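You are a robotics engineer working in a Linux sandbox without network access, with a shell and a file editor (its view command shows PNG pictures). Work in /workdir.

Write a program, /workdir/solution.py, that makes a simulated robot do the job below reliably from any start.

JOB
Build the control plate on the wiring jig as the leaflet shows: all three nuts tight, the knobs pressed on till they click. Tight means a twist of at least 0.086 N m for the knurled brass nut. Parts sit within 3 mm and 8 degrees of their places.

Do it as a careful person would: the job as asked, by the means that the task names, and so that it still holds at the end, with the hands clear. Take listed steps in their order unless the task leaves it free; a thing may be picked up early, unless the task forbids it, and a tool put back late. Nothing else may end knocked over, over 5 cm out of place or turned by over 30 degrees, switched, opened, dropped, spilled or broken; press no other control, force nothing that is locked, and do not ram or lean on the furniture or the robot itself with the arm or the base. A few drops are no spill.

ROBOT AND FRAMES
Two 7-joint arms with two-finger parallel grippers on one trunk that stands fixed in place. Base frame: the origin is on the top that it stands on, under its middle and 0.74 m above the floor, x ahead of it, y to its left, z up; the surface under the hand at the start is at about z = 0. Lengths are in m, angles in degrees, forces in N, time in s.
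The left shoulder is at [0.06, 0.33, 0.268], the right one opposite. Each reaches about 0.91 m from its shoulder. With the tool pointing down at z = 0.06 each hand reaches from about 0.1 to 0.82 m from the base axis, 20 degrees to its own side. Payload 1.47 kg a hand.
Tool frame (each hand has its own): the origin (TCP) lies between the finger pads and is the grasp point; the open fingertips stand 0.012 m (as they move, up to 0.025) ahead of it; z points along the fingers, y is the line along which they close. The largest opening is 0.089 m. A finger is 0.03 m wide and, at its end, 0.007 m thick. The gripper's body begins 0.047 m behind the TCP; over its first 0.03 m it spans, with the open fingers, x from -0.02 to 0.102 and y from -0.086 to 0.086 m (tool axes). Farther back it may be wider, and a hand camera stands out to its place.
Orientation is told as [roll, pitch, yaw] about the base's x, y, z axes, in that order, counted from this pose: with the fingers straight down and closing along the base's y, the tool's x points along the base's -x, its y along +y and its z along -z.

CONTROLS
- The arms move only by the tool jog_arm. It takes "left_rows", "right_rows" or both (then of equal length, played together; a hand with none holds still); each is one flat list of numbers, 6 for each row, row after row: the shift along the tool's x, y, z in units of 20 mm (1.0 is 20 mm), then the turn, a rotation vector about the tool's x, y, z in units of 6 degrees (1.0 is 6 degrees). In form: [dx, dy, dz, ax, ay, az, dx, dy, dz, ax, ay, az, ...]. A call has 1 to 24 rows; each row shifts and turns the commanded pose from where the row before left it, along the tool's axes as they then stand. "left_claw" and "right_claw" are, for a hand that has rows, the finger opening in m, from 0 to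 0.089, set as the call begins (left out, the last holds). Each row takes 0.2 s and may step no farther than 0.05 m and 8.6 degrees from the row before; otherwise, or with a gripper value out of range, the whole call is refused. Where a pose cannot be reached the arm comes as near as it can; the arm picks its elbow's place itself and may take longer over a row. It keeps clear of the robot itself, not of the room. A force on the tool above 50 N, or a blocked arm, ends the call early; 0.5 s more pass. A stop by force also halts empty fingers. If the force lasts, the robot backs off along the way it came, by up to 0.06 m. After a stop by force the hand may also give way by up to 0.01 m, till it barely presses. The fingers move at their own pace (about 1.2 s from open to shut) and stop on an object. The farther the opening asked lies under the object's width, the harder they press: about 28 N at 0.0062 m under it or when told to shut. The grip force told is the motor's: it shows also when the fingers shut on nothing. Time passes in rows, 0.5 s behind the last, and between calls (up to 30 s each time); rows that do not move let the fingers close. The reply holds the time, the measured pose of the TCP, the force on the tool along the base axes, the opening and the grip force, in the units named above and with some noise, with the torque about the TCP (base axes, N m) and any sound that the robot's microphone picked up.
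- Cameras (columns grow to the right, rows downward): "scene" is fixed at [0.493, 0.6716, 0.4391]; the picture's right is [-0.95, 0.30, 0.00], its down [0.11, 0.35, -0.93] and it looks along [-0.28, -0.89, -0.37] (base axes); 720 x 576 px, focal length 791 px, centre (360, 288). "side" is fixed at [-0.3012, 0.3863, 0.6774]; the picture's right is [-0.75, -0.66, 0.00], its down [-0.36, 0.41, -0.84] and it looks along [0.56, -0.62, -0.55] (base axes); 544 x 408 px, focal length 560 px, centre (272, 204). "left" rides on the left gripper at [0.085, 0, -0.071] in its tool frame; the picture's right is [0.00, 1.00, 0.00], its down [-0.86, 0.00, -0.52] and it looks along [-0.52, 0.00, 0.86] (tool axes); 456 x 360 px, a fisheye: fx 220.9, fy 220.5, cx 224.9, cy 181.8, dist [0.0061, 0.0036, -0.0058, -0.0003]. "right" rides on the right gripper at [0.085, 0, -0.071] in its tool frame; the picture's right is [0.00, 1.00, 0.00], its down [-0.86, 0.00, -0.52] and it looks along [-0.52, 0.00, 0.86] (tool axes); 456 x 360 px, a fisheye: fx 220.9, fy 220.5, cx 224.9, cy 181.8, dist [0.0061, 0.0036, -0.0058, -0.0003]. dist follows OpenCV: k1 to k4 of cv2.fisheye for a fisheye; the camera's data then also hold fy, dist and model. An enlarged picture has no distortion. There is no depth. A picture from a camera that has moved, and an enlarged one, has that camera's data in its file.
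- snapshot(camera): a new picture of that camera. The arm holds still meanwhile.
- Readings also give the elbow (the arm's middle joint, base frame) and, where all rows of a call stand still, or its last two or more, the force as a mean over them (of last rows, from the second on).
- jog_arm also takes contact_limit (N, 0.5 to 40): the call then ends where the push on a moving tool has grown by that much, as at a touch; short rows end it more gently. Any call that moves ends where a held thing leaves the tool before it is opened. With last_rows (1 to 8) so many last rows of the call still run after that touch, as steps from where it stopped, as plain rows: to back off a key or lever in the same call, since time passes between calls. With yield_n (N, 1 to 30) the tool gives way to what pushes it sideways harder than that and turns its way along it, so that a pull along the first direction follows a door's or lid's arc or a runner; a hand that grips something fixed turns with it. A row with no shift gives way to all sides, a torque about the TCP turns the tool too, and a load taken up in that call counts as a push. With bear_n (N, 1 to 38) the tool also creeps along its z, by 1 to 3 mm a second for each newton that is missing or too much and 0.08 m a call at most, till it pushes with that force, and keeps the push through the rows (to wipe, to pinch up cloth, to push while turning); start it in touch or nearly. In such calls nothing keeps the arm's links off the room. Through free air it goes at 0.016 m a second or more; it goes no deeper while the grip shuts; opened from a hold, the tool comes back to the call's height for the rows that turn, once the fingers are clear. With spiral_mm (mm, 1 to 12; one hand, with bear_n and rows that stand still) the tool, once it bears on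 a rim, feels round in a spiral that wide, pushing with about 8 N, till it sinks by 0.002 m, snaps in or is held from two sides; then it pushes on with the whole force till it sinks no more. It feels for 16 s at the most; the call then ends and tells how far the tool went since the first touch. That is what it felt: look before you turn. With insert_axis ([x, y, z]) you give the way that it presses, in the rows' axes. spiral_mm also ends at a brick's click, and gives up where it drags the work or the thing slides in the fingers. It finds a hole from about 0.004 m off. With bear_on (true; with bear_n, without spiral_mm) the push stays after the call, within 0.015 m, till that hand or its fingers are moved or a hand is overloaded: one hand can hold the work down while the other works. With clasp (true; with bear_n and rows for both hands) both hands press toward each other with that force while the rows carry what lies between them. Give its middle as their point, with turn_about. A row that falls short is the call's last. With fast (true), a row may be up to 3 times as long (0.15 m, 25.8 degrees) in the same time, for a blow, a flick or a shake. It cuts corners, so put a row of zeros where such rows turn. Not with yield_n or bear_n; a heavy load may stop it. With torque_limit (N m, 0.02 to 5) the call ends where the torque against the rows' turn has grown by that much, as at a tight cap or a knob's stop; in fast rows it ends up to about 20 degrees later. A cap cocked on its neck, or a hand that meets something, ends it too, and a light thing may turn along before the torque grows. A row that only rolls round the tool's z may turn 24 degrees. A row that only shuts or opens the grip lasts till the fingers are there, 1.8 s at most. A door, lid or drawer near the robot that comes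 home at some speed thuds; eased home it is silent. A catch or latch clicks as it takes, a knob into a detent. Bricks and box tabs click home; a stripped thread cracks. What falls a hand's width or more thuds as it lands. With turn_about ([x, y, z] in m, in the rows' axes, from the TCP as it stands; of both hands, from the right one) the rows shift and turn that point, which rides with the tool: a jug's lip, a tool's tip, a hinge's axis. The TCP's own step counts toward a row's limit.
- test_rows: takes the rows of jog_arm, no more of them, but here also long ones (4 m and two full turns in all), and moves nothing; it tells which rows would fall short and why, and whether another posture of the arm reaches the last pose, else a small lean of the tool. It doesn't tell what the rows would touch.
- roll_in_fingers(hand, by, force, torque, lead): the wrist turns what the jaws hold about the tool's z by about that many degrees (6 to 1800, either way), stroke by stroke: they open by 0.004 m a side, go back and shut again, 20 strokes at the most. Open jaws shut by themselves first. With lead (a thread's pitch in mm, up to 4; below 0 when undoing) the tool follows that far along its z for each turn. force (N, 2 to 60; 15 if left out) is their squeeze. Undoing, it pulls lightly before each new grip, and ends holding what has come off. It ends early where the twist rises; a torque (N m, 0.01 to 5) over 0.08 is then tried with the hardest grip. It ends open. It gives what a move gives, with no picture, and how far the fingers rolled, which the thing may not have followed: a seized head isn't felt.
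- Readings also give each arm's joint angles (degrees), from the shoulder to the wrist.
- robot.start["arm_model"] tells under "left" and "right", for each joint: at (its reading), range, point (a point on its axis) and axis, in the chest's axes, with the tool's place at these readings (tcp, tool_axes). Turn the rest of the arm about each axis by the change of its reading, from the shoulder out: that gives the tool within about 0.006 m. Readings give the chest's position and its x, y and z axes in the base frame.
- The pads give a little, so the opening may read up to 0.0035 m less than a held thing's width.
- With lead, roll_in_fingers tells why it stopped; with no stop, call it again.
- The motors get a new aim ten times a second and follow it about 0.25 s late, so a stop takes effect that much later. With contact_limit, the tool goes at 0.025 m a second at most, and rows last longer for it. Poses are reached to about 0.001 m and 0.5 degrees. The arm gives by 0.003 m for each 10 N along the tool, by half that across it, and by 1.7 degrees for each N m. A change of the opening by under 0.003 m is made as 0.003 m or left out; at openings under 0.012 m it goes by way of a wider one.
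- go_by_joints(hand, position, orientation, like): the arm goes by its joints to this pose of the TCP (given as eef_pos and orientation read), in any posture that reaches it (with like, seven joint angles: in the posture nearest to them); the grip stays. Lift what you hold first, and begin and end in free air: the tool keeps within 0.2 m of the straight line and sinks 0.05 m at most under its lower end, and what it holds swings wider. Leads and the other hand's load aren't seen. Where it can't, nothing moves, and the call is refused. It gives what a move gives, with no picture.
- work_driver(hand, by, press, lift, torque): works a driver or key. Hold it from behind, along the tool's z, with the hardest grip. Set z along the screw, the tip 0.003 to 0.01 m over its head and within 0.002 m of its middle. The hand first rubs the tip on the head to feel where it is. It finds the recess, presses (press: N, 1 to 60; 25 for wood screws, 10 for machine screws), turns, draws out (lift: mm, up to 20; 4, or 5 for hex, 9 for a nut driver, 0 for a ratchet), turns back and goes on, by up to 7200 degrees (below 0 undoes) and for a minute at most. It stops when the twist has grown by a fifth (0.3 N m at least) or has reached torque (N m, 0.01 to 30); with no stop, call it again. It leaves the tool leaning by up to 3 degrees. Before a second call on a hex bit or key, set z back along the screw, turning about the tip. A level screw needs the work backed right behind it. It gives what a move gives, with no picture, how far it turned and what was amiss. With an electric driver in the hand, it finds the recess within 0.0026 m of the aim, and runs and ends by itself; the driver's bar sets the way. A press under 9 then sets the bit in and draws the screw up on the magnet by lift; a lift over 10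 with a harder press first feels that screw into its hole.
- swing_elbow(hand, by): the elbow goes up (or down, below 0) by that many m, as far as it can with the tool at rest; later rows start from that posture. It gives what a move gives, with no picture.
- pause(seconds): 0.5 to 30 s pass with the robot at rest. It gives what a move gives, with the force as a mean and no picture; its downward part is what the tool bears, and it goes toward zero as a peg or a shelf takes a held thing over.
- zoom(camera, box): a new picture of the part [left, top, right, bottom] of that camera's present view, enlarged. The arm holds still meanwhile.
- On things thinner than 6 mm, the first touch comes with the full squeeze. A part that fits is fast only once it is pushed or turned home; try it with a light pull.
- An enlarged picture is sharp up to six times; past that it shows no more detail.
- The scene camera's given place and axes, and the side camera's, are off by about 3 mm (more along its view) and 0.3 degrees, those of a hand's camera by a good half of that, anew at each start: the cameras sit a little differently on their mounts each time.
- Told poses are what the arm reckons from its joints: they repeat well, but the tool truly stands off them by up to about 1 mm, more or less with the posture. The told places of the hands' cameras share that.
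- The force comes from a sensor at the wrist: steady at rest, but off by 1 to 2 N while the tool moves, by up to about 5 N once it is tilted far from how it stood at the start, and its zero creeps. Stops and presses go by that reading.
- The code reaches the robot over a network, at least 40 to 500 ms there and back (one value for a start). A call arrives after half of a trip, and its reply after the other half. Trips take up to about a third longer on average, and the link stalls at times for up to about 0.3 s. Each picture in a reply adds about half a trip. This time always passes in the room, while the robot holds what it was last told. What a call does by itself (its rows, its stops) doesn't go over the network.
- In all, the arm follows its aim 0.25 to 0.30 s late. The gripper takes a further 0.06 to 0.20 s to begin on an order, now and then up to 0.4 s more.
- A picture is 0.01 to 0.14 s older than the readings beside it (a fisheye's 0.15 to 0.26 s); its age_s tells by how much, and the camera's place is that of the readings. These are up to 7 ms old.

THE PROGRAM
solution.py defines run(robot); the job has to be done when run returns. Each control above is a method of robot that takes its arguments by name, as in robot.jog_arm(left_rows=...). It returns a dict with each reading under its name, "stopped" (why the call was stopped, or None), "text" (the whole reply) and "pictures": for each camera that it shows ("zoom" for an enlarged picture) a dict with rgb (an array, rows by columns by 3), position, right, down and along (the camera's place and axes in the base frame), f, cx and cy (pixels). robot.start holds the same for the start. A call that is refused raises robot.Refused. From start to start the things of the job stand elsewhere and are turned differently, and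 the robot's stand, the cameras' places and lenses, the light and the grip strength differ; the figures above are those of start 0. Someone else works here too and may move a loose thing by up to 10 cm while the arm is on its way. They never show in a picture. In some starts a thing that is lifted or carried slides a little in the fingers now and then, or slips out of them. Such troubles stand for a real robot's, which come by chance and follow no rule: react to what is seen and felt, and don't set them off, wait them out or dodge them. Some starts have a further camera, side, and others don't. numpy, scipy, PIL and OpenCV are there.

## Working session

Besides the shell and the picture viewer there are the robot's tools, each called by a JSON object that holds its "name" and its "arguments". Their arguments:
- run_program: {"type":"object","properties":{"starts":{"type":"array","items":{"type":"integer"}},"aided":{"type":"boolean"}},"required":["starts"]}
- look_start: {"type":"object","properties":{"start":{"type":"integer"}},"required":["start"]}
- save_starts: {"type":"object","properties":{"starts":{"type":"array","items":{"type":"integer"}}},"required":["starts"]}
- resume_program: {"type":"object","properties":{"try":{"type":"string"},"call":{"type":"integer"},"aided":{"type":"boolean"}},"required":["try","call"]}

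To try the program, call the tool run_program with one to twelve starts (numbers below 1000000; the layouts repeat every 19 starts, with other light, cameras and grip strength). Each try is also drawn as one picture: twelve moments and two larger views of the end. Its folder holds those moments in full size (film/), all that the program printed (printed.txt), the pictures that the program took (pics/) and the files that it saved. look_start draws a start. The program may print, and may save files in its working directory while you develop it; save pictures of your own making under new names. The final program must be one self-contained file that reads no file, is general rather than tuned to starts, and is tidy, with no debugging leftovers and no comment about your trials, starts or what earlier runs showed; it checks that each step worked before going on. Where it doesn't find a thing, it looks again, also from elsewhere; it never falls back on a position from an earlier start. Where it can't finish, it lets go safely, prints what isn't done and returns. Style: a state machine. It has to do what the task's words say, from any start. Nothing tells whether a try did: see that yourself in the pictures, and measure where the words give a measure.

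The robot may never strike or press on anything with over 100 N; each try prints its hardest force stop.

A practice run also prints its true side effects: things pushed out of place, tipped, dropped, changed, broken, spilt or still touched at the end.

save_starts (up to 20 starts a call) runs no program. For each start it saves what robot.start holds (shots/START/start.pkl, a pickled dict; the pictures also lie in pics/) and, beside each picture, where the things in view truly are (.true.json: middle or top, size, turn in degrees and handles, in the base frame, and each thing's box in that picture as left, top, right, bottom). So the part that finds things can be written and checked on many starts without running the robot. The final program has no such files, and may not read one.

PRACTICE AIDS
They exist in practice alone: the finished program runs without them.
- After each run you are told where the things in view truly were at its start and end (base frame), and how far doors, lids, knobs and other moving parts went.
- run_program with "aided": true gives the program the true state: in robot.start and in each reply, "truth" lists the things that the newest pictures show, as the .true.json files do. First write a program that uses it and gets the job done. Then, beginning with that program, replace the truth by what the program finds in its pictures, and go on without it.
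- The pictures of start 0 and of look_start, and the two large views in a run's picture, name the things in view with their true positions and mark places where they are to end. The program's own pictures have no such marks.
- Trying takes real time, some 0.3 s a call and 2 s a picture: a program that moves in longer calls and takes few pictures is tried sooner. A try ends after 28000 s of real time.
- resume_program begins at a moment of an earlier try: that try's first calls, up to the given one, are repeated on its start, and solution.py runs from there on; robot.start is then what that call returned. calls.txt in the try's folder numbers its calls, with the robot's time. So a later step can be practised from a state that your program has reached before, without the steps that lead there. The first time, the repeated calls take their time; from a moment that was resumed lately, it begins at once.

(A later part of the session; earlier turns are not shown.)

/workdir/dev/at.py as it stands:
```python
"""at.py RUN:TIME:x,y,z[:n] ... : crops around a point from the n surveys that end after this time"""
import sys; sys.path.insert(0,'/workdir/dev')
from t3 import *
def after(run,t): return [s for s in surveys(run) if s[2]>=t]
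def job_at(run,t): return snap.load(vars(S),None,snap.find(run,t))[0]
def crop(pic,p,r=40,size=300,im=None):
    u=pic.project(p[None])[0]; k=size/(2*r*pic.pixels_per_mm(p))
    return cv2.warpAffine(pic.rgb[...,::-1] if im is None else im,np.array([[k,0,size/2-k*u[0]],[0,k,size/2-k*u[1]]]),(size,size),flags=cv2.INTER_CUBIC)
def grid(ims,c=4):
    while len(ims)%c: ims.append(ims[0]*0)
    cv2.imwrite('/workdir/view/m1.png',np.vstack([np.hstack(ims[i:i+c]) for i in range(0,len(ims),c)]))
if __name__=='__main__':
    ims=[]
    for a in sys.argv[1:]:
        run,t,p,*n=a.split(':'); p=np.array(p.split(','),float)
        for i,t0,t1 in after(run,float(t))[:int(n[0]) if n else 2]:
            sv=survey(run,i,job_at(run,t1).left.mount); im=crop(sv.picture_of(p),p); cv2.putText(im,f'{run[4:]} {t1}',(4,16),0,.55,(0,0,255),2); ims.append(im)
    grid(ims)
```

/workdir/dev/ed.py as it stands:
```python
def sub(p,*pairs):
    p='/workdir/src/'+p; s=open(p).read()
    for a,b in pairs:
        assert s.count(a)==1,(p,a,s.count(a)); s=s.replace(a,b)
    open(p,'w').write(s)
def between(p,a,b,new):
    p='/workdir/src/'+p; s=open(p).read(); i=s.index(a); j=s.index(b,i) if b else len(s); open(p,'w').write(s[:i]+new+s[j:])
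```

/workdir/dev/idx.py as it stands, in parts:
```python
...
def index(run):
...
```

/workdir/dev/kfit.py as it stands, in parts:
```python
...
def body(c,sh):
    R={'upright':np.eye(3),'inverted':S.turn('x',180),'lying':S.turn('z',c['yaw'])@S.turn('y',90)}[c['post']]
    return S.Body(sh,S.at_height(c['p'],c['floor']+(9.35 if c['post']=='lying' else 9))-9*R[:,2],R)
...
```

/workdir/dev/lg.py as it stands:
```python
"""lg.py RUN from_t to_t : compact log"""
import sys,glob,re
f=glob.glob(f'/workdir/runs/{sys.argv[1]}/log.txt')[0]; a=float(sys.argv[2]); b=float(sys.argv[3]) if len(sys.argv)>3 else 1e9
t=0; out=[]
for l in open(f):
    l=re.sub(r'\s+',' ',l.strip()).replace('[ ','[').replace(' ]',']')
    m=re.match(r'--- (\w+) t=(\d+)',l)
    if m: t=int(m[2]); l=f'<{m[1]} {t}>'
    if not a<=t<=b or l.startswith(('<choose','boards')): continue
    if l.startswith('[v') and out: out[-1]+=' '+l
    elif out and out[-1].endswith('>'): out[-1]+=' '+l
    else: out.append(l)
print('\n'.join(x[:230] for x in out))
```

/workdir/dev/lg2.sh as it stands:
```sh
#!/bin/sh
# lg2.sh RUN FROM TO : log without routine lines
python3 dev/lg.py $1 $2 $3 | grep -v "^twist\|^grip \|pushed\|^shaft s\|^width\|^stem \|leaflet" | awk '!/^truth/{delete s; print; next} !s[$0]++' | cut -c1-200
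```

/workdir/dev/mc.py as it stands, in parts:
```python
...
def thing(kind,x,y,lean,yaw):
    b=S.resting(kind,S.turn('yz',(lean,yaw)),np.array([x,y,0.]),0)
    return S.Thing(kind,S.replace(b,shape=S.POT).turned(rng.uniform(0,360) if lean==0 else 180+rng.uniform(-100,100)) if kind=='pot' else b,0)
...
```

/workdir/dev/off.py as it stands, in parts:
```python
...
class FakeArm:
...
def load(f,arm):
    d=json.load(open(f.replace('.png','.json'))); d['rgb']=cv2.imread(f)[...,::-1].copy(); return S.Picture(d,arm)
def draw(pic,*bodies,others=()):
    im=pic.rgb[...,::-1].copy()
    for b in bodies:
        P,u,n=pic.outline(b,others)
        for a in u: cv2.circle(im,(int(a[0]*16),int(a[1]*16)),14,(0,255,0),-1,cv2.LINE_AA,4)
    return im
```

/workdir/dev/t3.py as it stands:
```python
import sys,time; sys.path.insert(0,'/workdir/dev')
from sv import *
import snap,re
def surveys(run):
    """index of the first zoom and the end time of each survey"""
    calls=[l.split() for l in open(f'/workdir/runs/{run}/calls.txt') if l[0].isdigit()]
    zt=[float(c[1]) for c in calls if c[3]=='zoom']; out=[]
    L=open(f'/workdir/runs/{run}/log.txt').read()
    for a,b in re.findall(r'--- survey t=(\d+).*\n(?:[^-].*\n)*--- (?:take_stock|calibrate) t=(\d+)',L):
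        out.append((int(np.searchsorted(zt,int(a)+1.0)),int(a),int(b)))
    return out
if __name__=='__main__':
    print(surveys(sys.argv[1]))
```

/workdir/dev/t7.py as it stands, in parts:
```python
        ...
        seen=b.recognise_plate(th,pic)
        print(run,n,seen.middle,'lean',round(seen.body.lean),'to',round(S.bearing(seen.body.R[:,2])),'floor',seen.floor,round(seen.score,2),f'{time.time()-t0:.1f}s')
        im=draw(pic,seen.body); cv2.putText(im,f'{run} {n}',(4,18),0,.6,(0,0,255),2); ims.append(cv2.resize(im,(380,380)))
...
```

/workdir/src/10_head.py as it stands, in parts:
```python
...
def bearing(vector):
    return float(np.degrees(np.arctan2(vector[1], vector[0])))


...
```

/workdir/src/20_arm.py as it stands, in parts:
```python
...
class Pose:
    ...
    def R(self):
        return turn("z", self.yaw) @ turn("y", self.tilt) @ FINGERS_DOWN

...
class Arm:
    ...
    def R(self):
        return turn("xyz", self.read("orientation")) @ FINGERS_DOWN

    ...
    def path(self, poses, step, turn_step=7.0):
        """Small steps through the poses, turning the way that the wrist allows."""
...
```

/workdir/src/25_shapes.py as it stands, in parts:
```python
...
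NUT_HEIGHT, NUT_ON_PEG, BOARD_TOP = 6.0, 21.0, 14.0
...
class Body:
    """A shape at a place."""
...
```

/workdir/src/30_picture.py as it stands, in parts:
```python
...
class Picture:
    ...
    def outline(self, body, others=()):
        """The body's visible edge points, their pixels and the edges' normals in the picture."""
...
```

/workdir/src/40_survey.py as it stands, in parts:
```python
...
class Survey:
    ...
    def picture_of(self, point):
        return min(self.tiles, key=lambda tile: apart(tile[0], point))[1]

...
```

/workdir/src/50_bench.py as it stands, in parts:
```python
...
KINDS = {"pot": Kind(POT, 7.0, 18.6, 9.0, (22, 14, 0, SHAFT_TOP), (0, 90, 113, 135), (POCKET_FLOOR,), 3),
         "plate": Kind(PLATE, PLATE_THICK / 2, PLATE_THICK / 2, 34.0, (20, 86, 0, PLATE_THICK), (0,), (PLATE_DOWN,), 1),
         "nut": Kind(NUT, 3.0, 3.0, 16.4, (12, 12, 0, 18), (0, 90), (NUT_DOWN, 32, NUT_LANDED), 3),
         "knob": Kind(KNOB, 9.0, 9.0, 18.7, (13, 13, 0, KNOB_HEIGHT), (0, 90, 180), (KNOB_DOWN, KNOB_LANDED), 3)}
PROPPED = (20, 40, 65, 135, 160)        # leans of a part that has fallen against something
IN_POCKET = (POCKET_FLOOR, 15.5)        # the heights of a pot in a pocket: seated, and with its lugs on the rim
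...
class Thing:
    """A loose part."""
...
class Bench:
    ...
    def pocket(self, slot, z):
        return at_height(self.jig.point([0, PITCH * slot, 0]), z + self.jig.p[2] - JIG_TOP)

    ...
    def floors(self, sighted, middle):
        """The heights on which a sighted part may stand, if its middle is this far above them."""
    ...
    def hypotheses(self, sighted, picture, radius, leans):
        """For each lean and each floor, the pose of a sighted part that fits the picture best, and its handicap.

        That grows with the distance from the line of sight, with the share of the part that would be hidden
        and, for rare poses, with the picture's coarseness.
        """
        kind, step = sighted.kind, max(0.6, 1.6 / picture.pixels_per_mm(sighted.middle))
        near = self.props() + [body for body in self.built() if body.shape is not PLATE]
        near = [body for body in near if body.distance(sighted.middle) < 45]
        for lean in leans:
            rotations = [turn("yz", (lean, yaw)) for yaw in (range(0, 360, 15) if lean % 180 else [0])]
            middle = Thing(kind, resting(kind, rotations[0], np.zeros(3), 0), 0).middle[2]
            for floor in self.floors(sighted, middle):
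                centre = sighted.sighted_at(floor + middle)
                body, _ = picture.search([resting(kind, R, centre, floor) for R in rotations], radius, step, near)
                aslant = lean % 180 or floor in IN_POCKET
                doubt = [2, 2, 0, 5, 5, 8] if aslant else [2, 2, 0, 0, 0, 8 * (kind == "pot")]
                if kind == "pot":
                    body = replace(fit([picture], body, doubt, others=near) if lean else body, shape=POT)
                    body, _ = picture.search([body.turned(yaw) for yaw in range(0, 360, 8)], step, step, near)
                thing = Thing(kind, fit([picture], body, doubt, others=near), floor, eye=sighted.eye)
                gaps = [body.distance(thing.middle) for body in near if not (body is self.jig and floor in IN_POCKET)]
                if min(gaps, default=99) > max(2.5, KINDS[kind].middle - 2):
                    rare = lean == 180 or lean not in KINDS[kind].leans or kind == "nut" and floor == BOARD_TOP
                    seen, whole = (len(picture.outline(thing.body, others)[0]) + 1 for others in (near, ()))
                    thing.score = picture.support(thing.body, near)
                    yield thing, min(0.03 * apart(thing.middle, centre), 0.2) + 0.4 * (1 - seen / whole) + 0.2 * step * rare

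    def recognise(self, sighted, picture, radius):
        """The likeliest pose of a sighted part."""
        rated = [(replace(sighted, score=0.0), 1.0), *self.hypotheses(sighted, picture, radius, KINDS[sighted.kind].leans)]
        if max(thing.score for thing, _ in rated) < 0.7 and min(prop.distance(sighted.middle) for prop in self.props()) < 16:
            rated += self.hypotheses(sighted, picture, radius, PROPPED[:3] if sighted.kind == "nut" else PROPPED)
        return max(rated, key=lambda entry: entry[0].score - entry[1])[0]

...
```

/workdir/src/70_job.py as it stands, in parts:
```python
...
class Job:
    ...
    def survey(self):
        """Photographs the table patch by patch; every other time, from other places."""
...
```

View /workdir/view/m1.png

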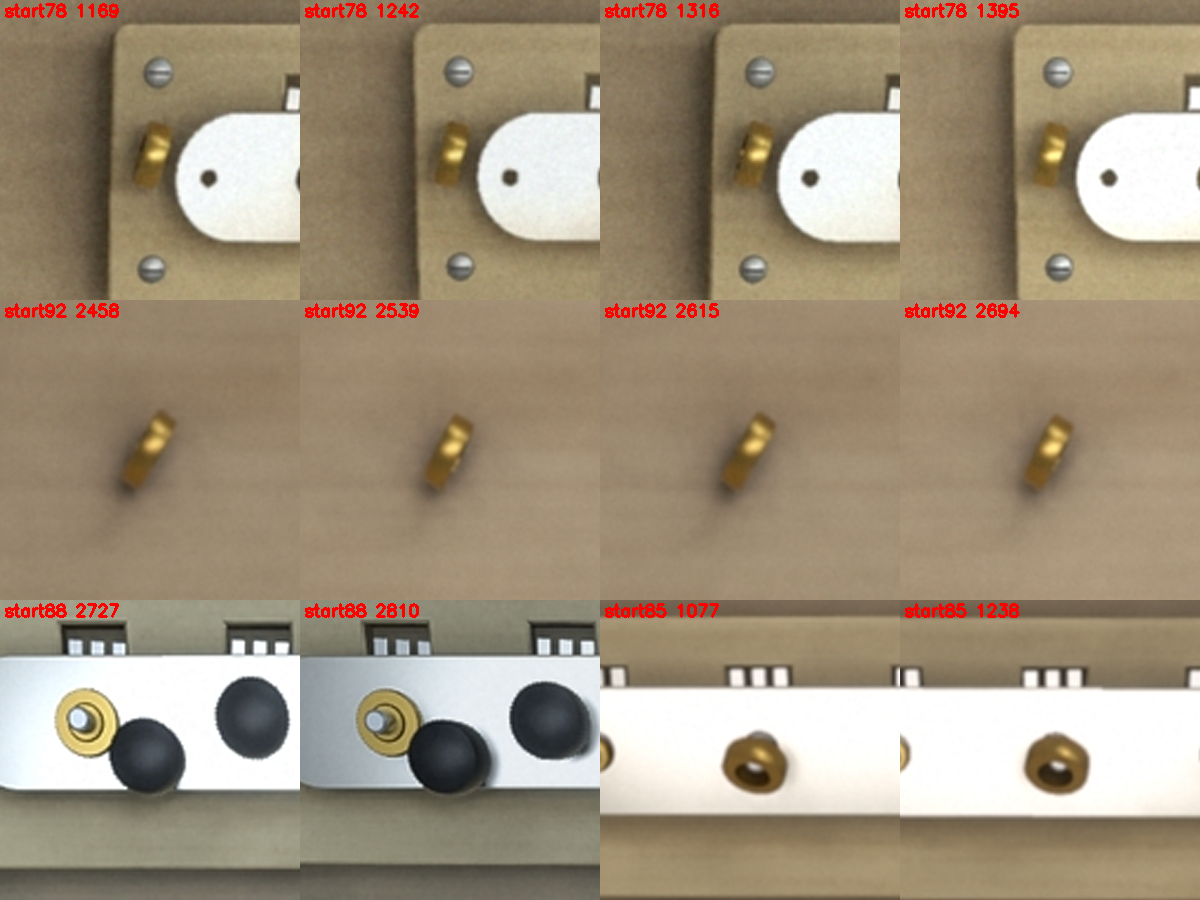

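```bash
cd /workdir; sh dev/lg2.sh 057_start88 321 560 | grep -v "^knob\|^boards\|posture\|rest \|^nut\|^plate" | cut -c1-190; echo; sh dev/lg2.sh 057_start87 200 1000 | grep -v "^knob\|^boards\|posture\|rest \|^nut\|^plate" | cut -c1-190
```

```text
<fit_pot 321> DROP ('pot', -1) at [255.9 -25.6 94.] row 16/16
TROUBLE in fit_pot: test drop
<recover 331> seated? pot -1 off [-4.3 1.8 0.] lean 1.3 yaw 0.3 s0.38 [v009]
seated? pot 1 off [-1.7 0.3 0.] lean 1.1 yaw -1.7 s0.25 [v010]
seated? pot 0 off [-0.1 -0.8 -0.] lean 0.1 yaw -0.2 s0.83 [v011]
pot upright 0 [387.7 98. 7.] yaw 128 floor 0 s0.74
<approach 408> grasp left pot [387.7 98. 38.9] yaw 30 tilt 0 open 19.0 cost 0.8 slide None
look pot lean 0 to 0 [388. 98. 7.] moved [0.3 -0. -0.] yaw 129 floor 0 s0.82 [v012]
grasp left pot [388. 98. 38.9] yaw 30 tilt 0 open 19.0 cost 0.8 slide None
<take 436> at grasp off [0.6 -0.4 0.6]
<fit_pot 454> held [-0.7 -0.5 39.5] moved [-0.2 -0.5 -0.] lean 0.6 yaw 178.9 s0.81 [v013]
move None [258.7 -33.3 85.5] [255.2 -26.4 64.5] 0
TROUBLE in fit_pot: the left arm was stopped: it fell short
<recover 464> <set_down 465> move stopped in row 2 (left hand): the force on the tool passed its limit at 56 N (the readings are from after the stop); the commanded pose is now the measured 
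TROUBLE in set_down: the left arm was stopped: stopped in row 2 (left hand): the force on the tool passed its limit at 56 N (the readings are from after the stop); the commanded pose is now 
<recover 468> <set_down 469> set down at [360.2 80. -0.1] lean 1 touch True
<recover 481> seated? pot -1 off [-2.4 1. -0.1] lean 0.3 yaw 0.8 s0.83 [v014]
seated? pot 1 off [1.6 -0.9 0.] lean 1.0 yaw 1.7 s0.36 [v015]
seated? pot 0 off [-0.9 0. -0.1] lean 0.3 yaw 0.8 s0.83 [v016]

pot upright 0 [282.7 166.6 7.] yaw -29 floor 0 s0.76
pot upright 0 [250.1 6.6 7.] yaw 13 floor 0 s0.72
<approach 242> grasp left pot [250.1 6.6 38.9] yaw 195 tilt 0 open 19.0 cost 0.5 slide None
look pot lean 0 to 0 [249.4 6.1 7.] moved [-0.7 -0.5 0.] yaw 13 floor 0 s0.80 [v008]
grasp left pot [249.4 6.1 38.9] yaw 195 tilt 0 open 19.0 cost 0.0 slide None
<take 272> at grasp off [0.1 -0.5 0.5]
<fit_pot 284> move stopped in row 8 (left hand): the held thing left the tool; the commanded pose is now the measured one [254.1 -74.2 94.] [254.1 -74.2 94.] 0
TROUBLE in fit_pot: the left arm was stopped: stopped in row 8 (left hand): the held thing left the tool; the commanded pose is now the measured one
<recover 293> seated? pot -1 off [-0.2 -1.4 0.] lean 0.9 yaw -0.2 s0.24 [v009]
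seated? pot 1 off [-1.3 -0.3 0.] lean 0.6 yaw 1.6 s0.29 [v010]
seated? pot 0 off [-0.1 0.2 -0.] lean 0.6 yaw -0.4 s0.83 [v011]
pot upright 0 [283.6 167.8 7.] yaw -33 floor 0 s0.67
pot upright 0 [253.4 -75.7 29.] yaw 167 floor 22 s0.33
<approach 356> grasp left pot [253.4 -75.7 60.9] yaw 0 tilt 0 open 19.0 cost 0.3 slide None
look pot lean 114 to 26 [254.1 -76. 28.3] moved [0.7 -0.3 -0.7] yaw -117 floor 16 s0.47 [v012]
TROUBLE in approach: the pot is not at [253. -76. 29.]
<recover 382> seated? pot -1 off [-0.2 -1.5 -0.] lean 0.8 yaw -0.3 s0.23 [v013]
seated? pot 1 off [-1.3 -0.2 0.] lean 0.9 yaw -1.5 s0.22 [v014]
seated? pot 0 off [0.1 -0.1 -0.] lean 0.5 yaw -0.3 s0.79 [v015]
pot upright 0 [283. 166.5 7.] yaw -29 floor 0 s0.76
<approach 456> grasp left pot [283. 166.5 38.9] yaw 150 tilt 0 open 19.0 cost 0.3 slide None
look pot lean 0 to 0 [281.7 166.8 7.] moved [-1.2 0.3 -0.] yaw -30 floor 0 s0.80 [v016]
grasp left pot [281.7 166.8 38.9] yaw 150 tilt 0 open 19.0 cost 0.0 slide None
<take 483> at grasp off [-0.1 -0.2 0.4]
<fit_pot 500> move None [263.3 -63.8 71.5] [255. -74.5 70.] 0
TROUBLE in fit_pot: the left arm was stopped: it fell short
<recover 507> <set_down 508> set down at [280.7 79.6 2.4] lean 0 touch True
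<recover 521> seated? pot -1 off [-5.1 0.3 0.] lean 1.4 yaw 0.1 s0.18 [v017]
seated? pot 1 off [1.3 -1.2 0.] lean 0.9 yaw 1.3 s0.29 [v018]
seated? pot 0 off [-0.6 0.6 -0.1] lean 0.2 yaw -0.1 s0.85 [v019]
pot upright 0 [280.9 79.8 7.] yaw -75 floor 0 s0.73
<approach 586> grasp left pot [280.9 79.8 38.9] yaw 105 tilt 0 open 19.0 cost 0.2 slide None
look pot lean 0 to 0 [281.2 80. 7.] moved [0.2 0.2 -0.] yaw -76 floor 0 s0.83 [v020]
grasp left pot [281.2 80. 38.9] yaw 105 tilt 0 open 19.0 cost 0.0 slide None
<take 610> at grasp off [0. 0.1 0.5]
<fit_pot 623> held [0.1 0.2 39.4] moved [-0.1 0.2 -0.] lean 3.1 yaw 176.3 s0.81 [v021]
move stopped in row 2 (left hand): the force on the tool passed its limit at 63 N (the readings are from after the stop); the commanded pose is now the measured one [253.6 -74.5 78.5] [253.6
TROUBLE in fit_pot: the left arm was stopped: stopped in row 2 (left hand): the force on the tool passed its limit at 63 N (the readings are from after the stop); the commanded pose is now t
<recover 632> <set_down 633> set down at [280.2 79.6 -0.5] lean 3 touch True
<recover 644> seated? pot -1 off [-4.3 0.1 0.] lean 0.8 yaw 1.3 s0.28 [v022]
seated? pot 1 off [1.2 -1.2 0.] lean 0.8 yaw 1.4 s0.32 [v023]
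seated? pot 0 off [-0.8 0.5 -0.1] lean 0.2 yaw -0.1 s0.83 [v024]
pot upright 0 [281.8 79.6 7.] yaw -63 floor 0 s0.73
<approach 710> grasp left pot [281.8 79.6 38.9] yaw 135 tilt 0 open 19.0 cost 0.4 slide None
look pot lean 0 to 0 [281.2 79.7 7.] moved [-0.5 0.1 -0.] yaw -63 floor 0 s0.85 [v025]
grasp left pot [281.2 79.7 38.9] yaw 135 tilt 0 open 19.0 cost 0.1 slide None
<take 736> at grasp off [-0.1 -0. 0.5]
<fit_pot 748> held [-0. 0.2 39.4] moved [-0.1 0.2 -0.] lean 1.4 yaw -179.9 s0.65 [v026]
move stopped in row 2 (left hand): the force on the tool passed its limit at 50 N (the readings are from after the stop); the commanded pose is now the measured one [255.4 -74.7 78.6] [255.4
TROUBLE in fit_pot: the left arm was stopped: stopped in row 2 (left hand): the force on the tool passed its limit at 50 N (the readings are from after the stop); the commanded pose is now t
<recover 758> <set_down 759> set down at [280.3 79.9 -0.3] lean 2 touch True
<recover 770> seated? pot -1 off [-4.2 3.1 0.] lean 1.4 yaw -2.0 s0.19 [v027]
seated? pot 1 off [1. -1.7 -0.] lean 0.7 yaw -1.5 s0.31 [v028]
seated? pot 0 off [-0.7 0.4 -0.1] lean 0.2 yaw -0.1 s0.83 [v029]
pot upright 0 [281. 80.3 7.] yaw -77 floor 0 s0.72
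<approach 836> grasp left pot [281. 80.3 38.9] yaw 75 tilt 0 open 19.0 cost 0.4 slide None
look pot lean 0 to 0 [281.3 80.2 7.] moved [0.3 -0.1 -0.] yaw -77 floor 0 s0.82 [v030]
grasp left pot [281.3 80.2 38.9] yaw 75 tilt 0 open 19.0 cost 0.2 slide None
<take 859> at grasp off [0.1 -0.5 0.2]
<fit_pot 874> held [-5.8 0. 37.5] moved [-5.3 0. -1.6] lean 22.6 yaw 172.5 s0.62 [v031]
<set_down 880> set down at [278.2 82.5 2.6] lean 23 touch True
<approach 895> grasp left pot [279.6 80.2 38.9] yaw 165 tilt 0 open 19.0 cost 0.3 slide None
look pot lean 0 to 0 [281.3 77.4 7.] moved [1.8 -2.8 -0.] yaw -36 floor 0 s0.77 [v032]
grasp left pot [281.3 77.4 38.9] yaw 165 tilt 0 open 19.0 cost 0.2 slide None
<take 900> at grasp off [0.3 0.2 0.4]
<fit_pot 917> held [-0.6 0.3 39.2] moved [-0.6 0.3 -0.] lean 2.0 yaw -179.8 s0.78 [v033]
move None [259.1 -79.2 78.7] [254.8 -75.2 64.2] 0
TROUBLE in fit_pot: the left arm was stopped: it fell short
<recover 927> <set_down 928> set down at [279.5 79.5 0.] lean 3 touch True
<recover 941> seated? pot -1 off [0.1 0.7 -0.1] lean 0.1 yaw -0.6 s0.84 [v034]
seated? pot 1 off [1.2 -1.4 0.] lean 0.7 yaw 1.6 s0.30 [v035]
seated? pot 0 off [-0.9 0.2 -0.1] lean 0.2 yaw -0.2 s0.85 [v036]
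```

```bash
cd /workdir; grep -B34 -A6 "TROUBLE in press" runs/057_start83/log.txt | grep -v "^      \[v" | cut -c1-200
```

```text
grasp left knob [350.1  31.5  27.2] yaw 120 tilt 60.0 open 28.540029019657354 cost 0.0 slide None
--- take t=1479 [ -98 -175   42]
at grasp off [ 0.3  0.2 -0.1]
width 18.6
--- set_down t=1491 [-118 -171   29]
set down at [358.1  17.1   2.7] lean 10 touch True
--- choose t=1500 [-109  -50   82]
--- approach t=1500 [-109  -50   82]
grasp left knob [357.4  18.4  30. ] yaw 150 tilt 0 open 28.556587788182377 cost 0.1 slide None
look knob lean 0 to 0 [357.3  16.2   9. ] moved [-0.1 -2.3  0. ] yaw 0 floor 0 s0.82
grasp left knob [357.3  16.2  30. ] yaw 150 tilt 0 open 28.54001890769027 cost 0.0 slide None
--- take t=1506 [-100  -53   54]
at grasp off [ 0.   0.1 -0.1]
width 18.6
--- fit_knob t=1520 [-106  -57   50]
held [ 1.1  0.6 29.9] moved [ 1.   0.6 -0. ] lean 0.3 yaw -59.9 s0.87
stem [-0.9 -0.6  0. ] s0.92
  lowered to 37.8 touch True off [ 0.5 -0.1]
seated? knob 0 off [-0.7 -0.1  0.1] lean 0.0 yaw 0.0 s0.87
--- choose t=1541 [-48  27  53]
--- press t=1541 [-48  27  53]
knob top 56.1 []
  pushed 8 [-0.3 -0.1 -0.1] aim [-0.  0. -2.] [-0.9  1.8  4.6] [] None
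  pushed 12 [-0.3 -0.1 -0.2] aim [-0.1  0.3 -4. ] [-0.3  1.6  7.5] [] None
  pushed 16 [-0.2 -0.2 -0.4] aim [-0.2  0.6 -6. ] [-1.2  2.9 11.2] [] None
  pushed 20 [ 0.4 -0.8 -0.7] aim [-0.4  1.  -8. ] [-1.5  3.2 14.1] [] None
  pushed 24 [ 0.8  0.2 -1.4] aim [ 0.8  0.2 -1.4] [-0.4  0.6  0.8] [] stopped in row 4 (left hand): the force on the tool passed its limit at 50 N (the readings are from after the stop); the commanded
seated? knob 0 off [-0.8 -0.6 -0. ] lean 0.0 yaw 0.0 s0.88
TROUBLE in press: the knob did not click
--- recover t=1560 [-46  26  53]
seated? knob -1 off [ 4.7 -1.5  0. ] lean 0.0 yaw 0.0 s0.36
seated? knob 1 off [ 4.5 -1.8 -0. ] lean 0.0 yaw 0.0 s0.40
--- survey t=1569 [-44  29  57]
```

```bash
cd /workdir; grep -n "heard\|limit" runs/057_start83/calls.txt | head -5; python3 - <<'E'
import sys; sys.path.insert(0,'dev')
from at import *
import idx
ims=[]
for run,ids in (('057_start88',(9,13)),('057_start87',(9,12,13,17,21,22))):
    V=idx.index(run)['views']
    for n in ids:
        im=cv2.resize(cv2.imread(V[n][0]),(300,300),interpolation=cv2.INTER_AREA); cv2.putText(im,f'{run[4:]} v{n}',(4,16),0,.55,(0,0,255),2); ims.append(im)
for run,t,p in (('057_start88',400,(255,-25,25)),('057_start87',350,(255,-75,25))):
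    p=np.array(p,float)
    for i,t0,t1 in after(run,t)[:2]:
        sv=survey(run,i,job_at(run,t1).left.mount); im=crop(sv.picture_of(p),p); cv2.putText(im,f'{run[4:]} {t1}',(4,16),0,.55,(0,0,255),2); ims.append(im)
grid(ims)
E
```

```text
(no output)
```

View /workdir/view/m1.png

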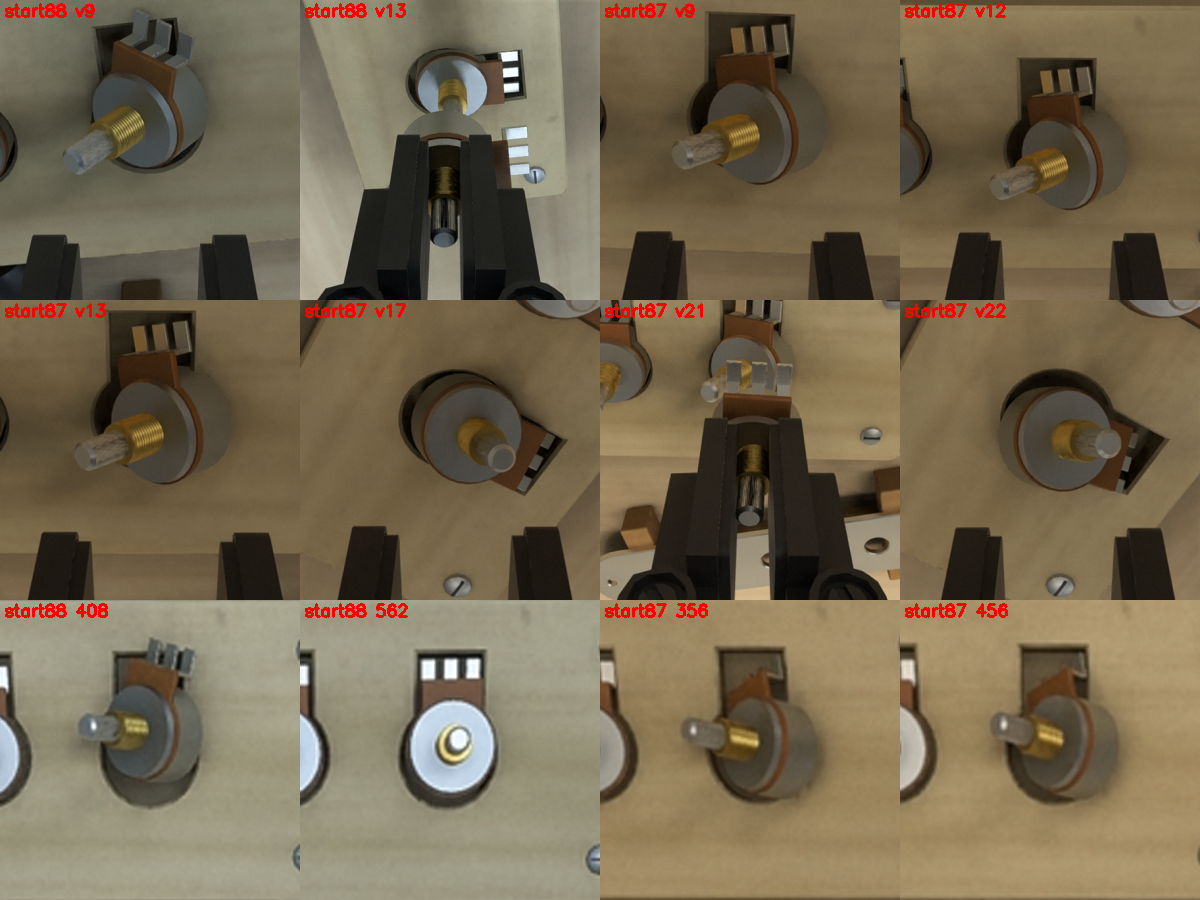

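```bash
cd /workdir; cat > dev/t12.py <<'E'
import sys,time; sys.path.insert(0,'/workdir/dev')
from at import *
import idx
S.log=lambda *a:None
ims=[]
def one(tag,b,pic,p,radius,kind='pot'):
    t0=time.time(); spot=S.Thing(kind,S.Body(S.KINDS[kind].shape,p-S.KINDS[kind].middle*S.UP),0.0,eye=pic.eye)
    th=b.recognise(spot,pic,radius); print(tag,th.middle,'lean',round(th.body.lean),'to',round(S.bearing(th.body.R[:,2])),'floor',th.floor,'s',round(th.score,2),f'{time.time()-t0:.1f}s'); sys.stdout.flush()
    im=crop(pic,p,30,300,draw(pic,th.body)); cv2.putText(im,tag,(4,16),0,.55,(0,0,255),2); ims.append(im)
if __name__=='__main__':
    for run,t,slot,ids in (('057_start88',408,-1,(9,)),('057_start87',356,-1,(9,12,13,17,22,27))):
        job=job_at(run,t); b=job.bench; V=idx.index(run)['views']; p=b.pocket(slot,22)
        for n in ids: one(f'{run[9:]} v{n}',b,load(V[n][0],FakeArm(19,job.left.mount)),p+5*S.UP,12)
        for i,t0,t1 in after(run,t)[:1 if '88' in run else 4]:
            one(f'{run[9:]} t{t1}',b,survey(run,i,job.left.mount).picture_of(p),p,7)
    grid(ims)
E
python3 dev/t12.py; sed -i 's/^PROPPED = (20, 40, 65, 135, 160) /PROPPED = (12, 20, 28, 36, 44, 54, 65, 135, 160) /' src/50_bench.py; echo; python3 dev/t12.py
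```

```text
88 v9 [247.71 -25.09  32.92] lean 141 to -19 floor 13.0 s 0.67 8.8s
88 t408 [256.66 -24.47  35.62] lean 139 to -33 floor 15.5 s 0.59 3.4s
87 v9 [244.45 -73.67  41.79] lean 143 to -4 floor 22.0 s 0.56 7.0s
87 v12 [243.48 -73.46  41.79] lean 143 to -6 floor 22.0 s 0.5 6.6s
87 v13 [244.57 -73.51  41.82] lean 142 to -7 floor 22.0 s 0.58 7.1s
87 v17 [251.63 -74.9   23.58] lean 22 to -107 floor 13.0 s 0.83 7.8s
87 v22 [257.84 -81.59  41.49] lean 147 to 141 floor 22.0 s 0.62 8.1s
87 v27 [257.52 -77.73  35.23] lean 144 to 62 floor 15.5 s 0.64 7.9s
87 t356 [253.36 -75.69  29.  ] lean 0 to 0 floor 22.0 s 0.56 3.6s
87 t456 [254.28 -75.29  29.  ] lean 0 to 0 floor 22.0 s 0.54 3.6s
87 t586 [255.31 -70.29  47.34] lean 160 to -6 floor 22.0 s 0.77 3.6s
87 t710 [255.32 -70.22  35.46] lean 141 to 74 floor 15.5 s 0.68 3.5s

88 v9 [247.71 -25.09  32.92] lean 141 to -19 floor 13.0 s 0.67 13.9s
88 t408 [256.66 -24.47  35.62] lean 139 to -33 floor 15.5 s 0.59 5.3s
87 v9 [244.45 -73.67  41.79] lean 143 to -4 floor 22.0 s 0.56 11.8s
87 v12 [243.48 -73.46  41.79] lean 143 to -6 floor 22.0 s 0.5 11.7s
87 v13 [244.57 -73.51  41.82] lean 142 to -7 floor 22.0 s 0.58 12.3s
87 v17 [251.63 -74.9   23.58] lean 22 to -107 floor 13.0 s 0.83 12.6s
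87 v22 [257.84 -81.59  41.49] lean 147 to 141 floor 22.0 s 0.62 12.9s
87 v27 [257.52 -77.73  35.23] lean 144 to 62 floor 15.5 s 0.64 12.1s
87 t356 [253.36 -75.69  29.  ] lean 0 to 0 floor 22.0 s 0.56 5.4s
87 t456 [254.28 -75.29  29.  ] lean 0 to 0 floor 22.0 s 0.54 5.4s
87 t586 [255.31 -70.29  47.34] lean 160 to -6 floor 22.0 s 0.77 5.5s
87 t710 [255.32 -70.22  35.46] lean 141 to 74 floor 15.5 s 0.68 5.4s
```

View /workdir/view/m1.png

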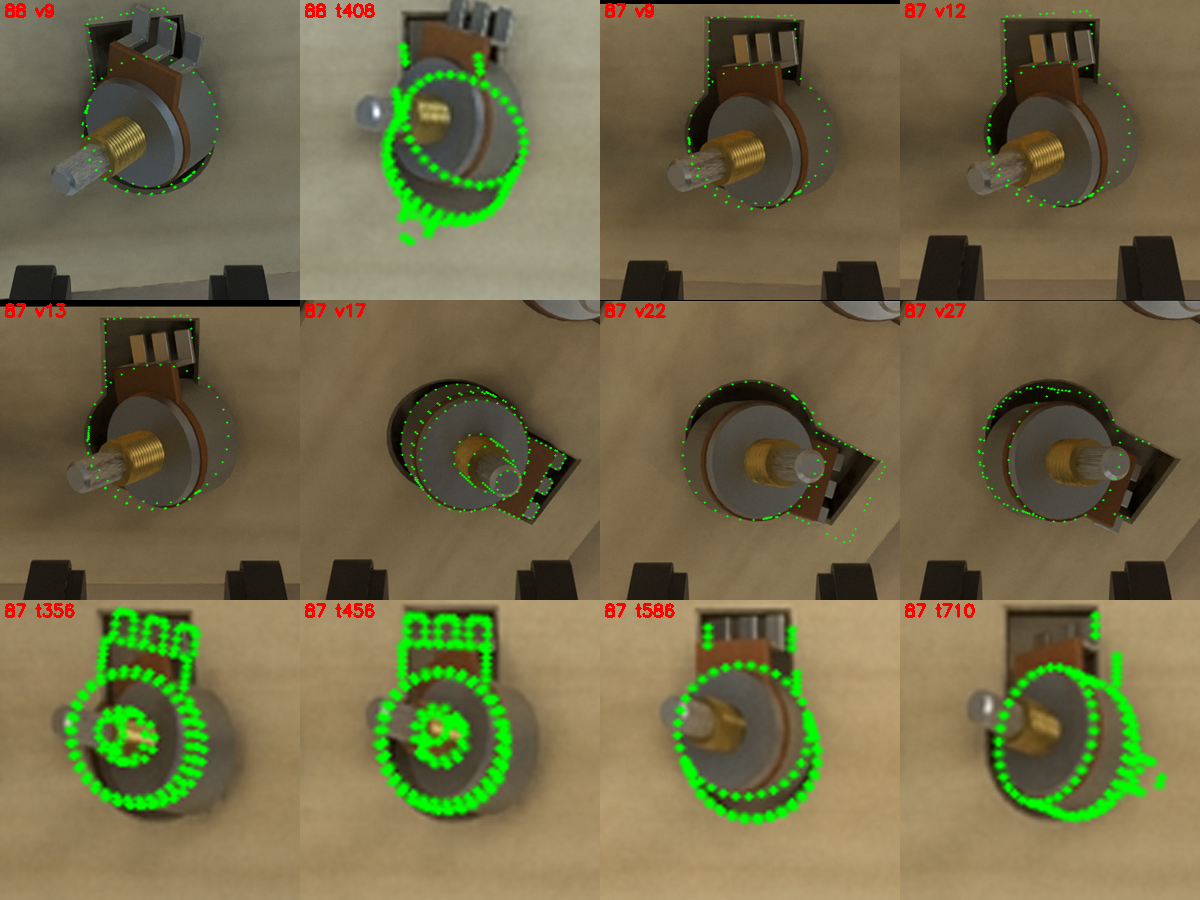

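```bash
cd /workdir; cat > /tmp/a.py <<'E'
import sys; sys.path.insert(0,'/workdir/dev')
from t12 import *
for run,t,n in (('057_start88',408,9),('057_start87',356,9),('057_start87',356,22)):
    job=job_at(run,t); b=job.bench; V=idx.index(run)['views']; p=b.pocket(-1,27); pic=load(V[n][0],FakeArm(19,job.left.mount))
    spot=S.Thing('pot',S.Body(S.POT,p-7*S.UP),0.0,eye=pic.eye)
    H=sorted(b.hypotheses(spot,pic,12,(12,20,28,36,44,54)),key=lambda h:h[1]-h[0].score)
    print(len(H),b.floors(spot,12))
    for th,h in H[:4]:
        print(n,th.middle,round(th.body.lean),th.floor,round(th.score,2),round(h,2)); ims.append(crop(pic,p,30,300,draw(pic,th.body)))
grid(ims)
E
python3 /tmp/a.py
```

```text
18 [0.0, 22.0, 13.0, 15.5]
9 [250.39 -25.03  25.47] 38 13.0 0.77 0.31
9 [250.47 -26.15  26.97] 33 15.5 0.72 0.28
9 [249.6  -24.8   26.73] 39 13.0 0.72 0.32
9 [248.94 -24.73  27.89] 40 15.5 0.7 0.31
18 [0.0, 22.0, 13.0, 15.5]
9 [254.6  -70.55  25.12] 43 13.0 0.73 0.32
9 [253.81 -70.49  26.33] 44 13.0 0.73 0.32
9 [253.16 -70.9   27.74] 42 15.5 0.67 0.28
9 [255.23 -74.9   27.21] 29 15.5 0.58 0.2
18 [0.0, 22.0, 13.0, 15.5]
22 [253.53 -71.94  25.65] 36 13.0 0.76 0.28
22 [254.56 -73.25  28.18] 36 15.5 0.63 0.21
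22 [257.06 -78.37  35.52] 41 22.0 0.54 0.13
22 [256.55 -77.96  34.83] 33 22.0 0.55 0.14
```

View /workdir/view/m1.png

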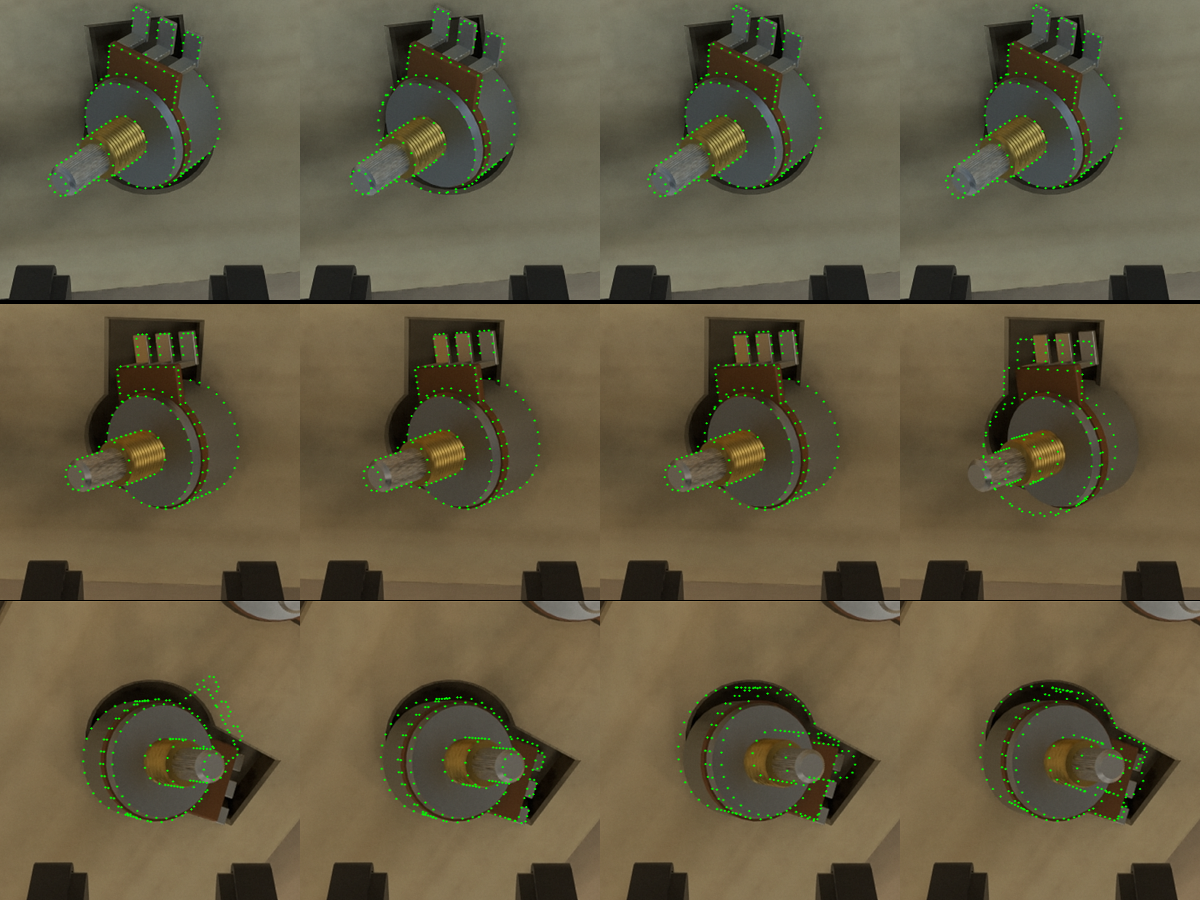

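```bash
cd /workdir; nproc; python3 - <<'E'
import sys; sys.path.insert(0,'dev')
from ed import *
sub('50_bench.py',("PROPPED = (12, 20, 28, 36, 44, 54, 65, 135, 160) ","PROPPED = (20, 35, 50, 65, 135, 160) "),
("PROPPED[:3] if","PROPPED[:4] if"),
("""                    rare = lean == 180 or lean not in KINDS[kind].leans or kind == "nut" and floor == BOARD_TOP
                    seen, whole = (len(picture.outline(thing.body, others)[0]) + 1 for others in (near, ()))
""","""                    rare = lean == 180 or lean not in KINDS[kind].leans or kind == "nut" and floor == BOARD_TOP
                    rare = lean > 65 if floor in IN_POCKET else rare
                    seen = len(picture.outline(thing.body, near)[0])
                    whole = max(1, *(len(picture.outline(body)[0]) for body in (thing.body, Body(thing.body.shape, thing.body.p))))
"""))
E
python3 dev/t12.py; ls runs | sed 's/_.*//' | uniq | tr '\n' ' '; for r in $(ls runs | grep "^0[345]"); do n=$(grep "^look" runs/$r/log.txt 2>/dev/null | grep -v "plate\|lean 0 .*floor 0 \|nut lean 0 .*floor 21" | wc -l); ls runs/$r/state_* >/dev/null 2>&1 && [ $n -gt 0 ] && echo -n "$r:$n "; done
```

```text
2
88 v9 [250.52 -25.12  25.35] lean 38 to -91 floor 13.0 s 0.77 10.4s
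88 t408 [250.85 -24.47  25.63] lean 34 to -91 floor 13.0 s 0.75 4.2s
87 v9 [254.74 -70.62  24.99] lean 42 to -101 floor 13.0 s 0.78 9.4s
87 v12 [253.04 -70.6   27.16] lean 44 to -98 floor 13.0 s 0.7 9.0s
87 v13 [253.18 -70.89  27.51] lean 42 to -100 floor 15.5 s 0.7 8.9s
87 v17 [251.63 -74.9   23.58] lean 22 to -107 floor 13.0 s 0.83 8.8s
87 v22 [253.51 -71.86  25.48] lean 36 to -106 floor 13.0 s 0.77 8.6s
87 v27 [253.26 -71.48  25.27] lean 39 to -107 floor 13.0 s 0.8 8.6s
87 t356 [255.15 -73.21  26.12] lean 21 to -112 floor 15.5 s 0.61 3.9s
87 t456 [254.24 -69.88  25.33] lean 38 to -100 floor 13.0 s 0.74 3.9s
87 t586 [252.54 -74.61  26.18] lean 19 to -109 floor 15.5 s 0.75 4.0s
87 t710 [253.7  -71.62  25.77] lean 32 to -104 floor 13.0 s 0.75 3.9s
002 003 004 005 006 007 008 009 010 011 012 013 014 015 016 017 018 019 020 021 022 023 024 025 026 027 028 029 030 031 032 033 034 035 036 037 038 039 040 041 042 043 044 045 046 047 048 049 050 051 052 053 054 055 056 057 030_start10:13 030_start13:7 030_start14:11 030_start16:26 030_start18:9 030_start2:3 030_start3:34 030_start4:7 030_start6:31 030_start7:9 032_start20:4 032_start28:2 032_start31:4 032_start34:1 038_start2:5 039_start2:5 040_start13:5 041_start14:2 043_start18:2 044_start4:3 046_start16:3 053_start41:14 053_start42:4 053_start50:10 053_start52:2 053_start53:1 053_start54:1 054_start55:1 054_start56:2 054_start58:4 054_start59:2 054_start61:3 054_start64:1 054_start65:1 054_start66:1 056_start72:5 056_start77:1 056_start79:2 057_start78:3 057_start80:5 057_start81:3 057_start82:4 057_start83:6 057_start84:7 057_start85:4 057_start87:14 057_start88:5 057_start90:5 057_start91:4 057_start92:7 
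```

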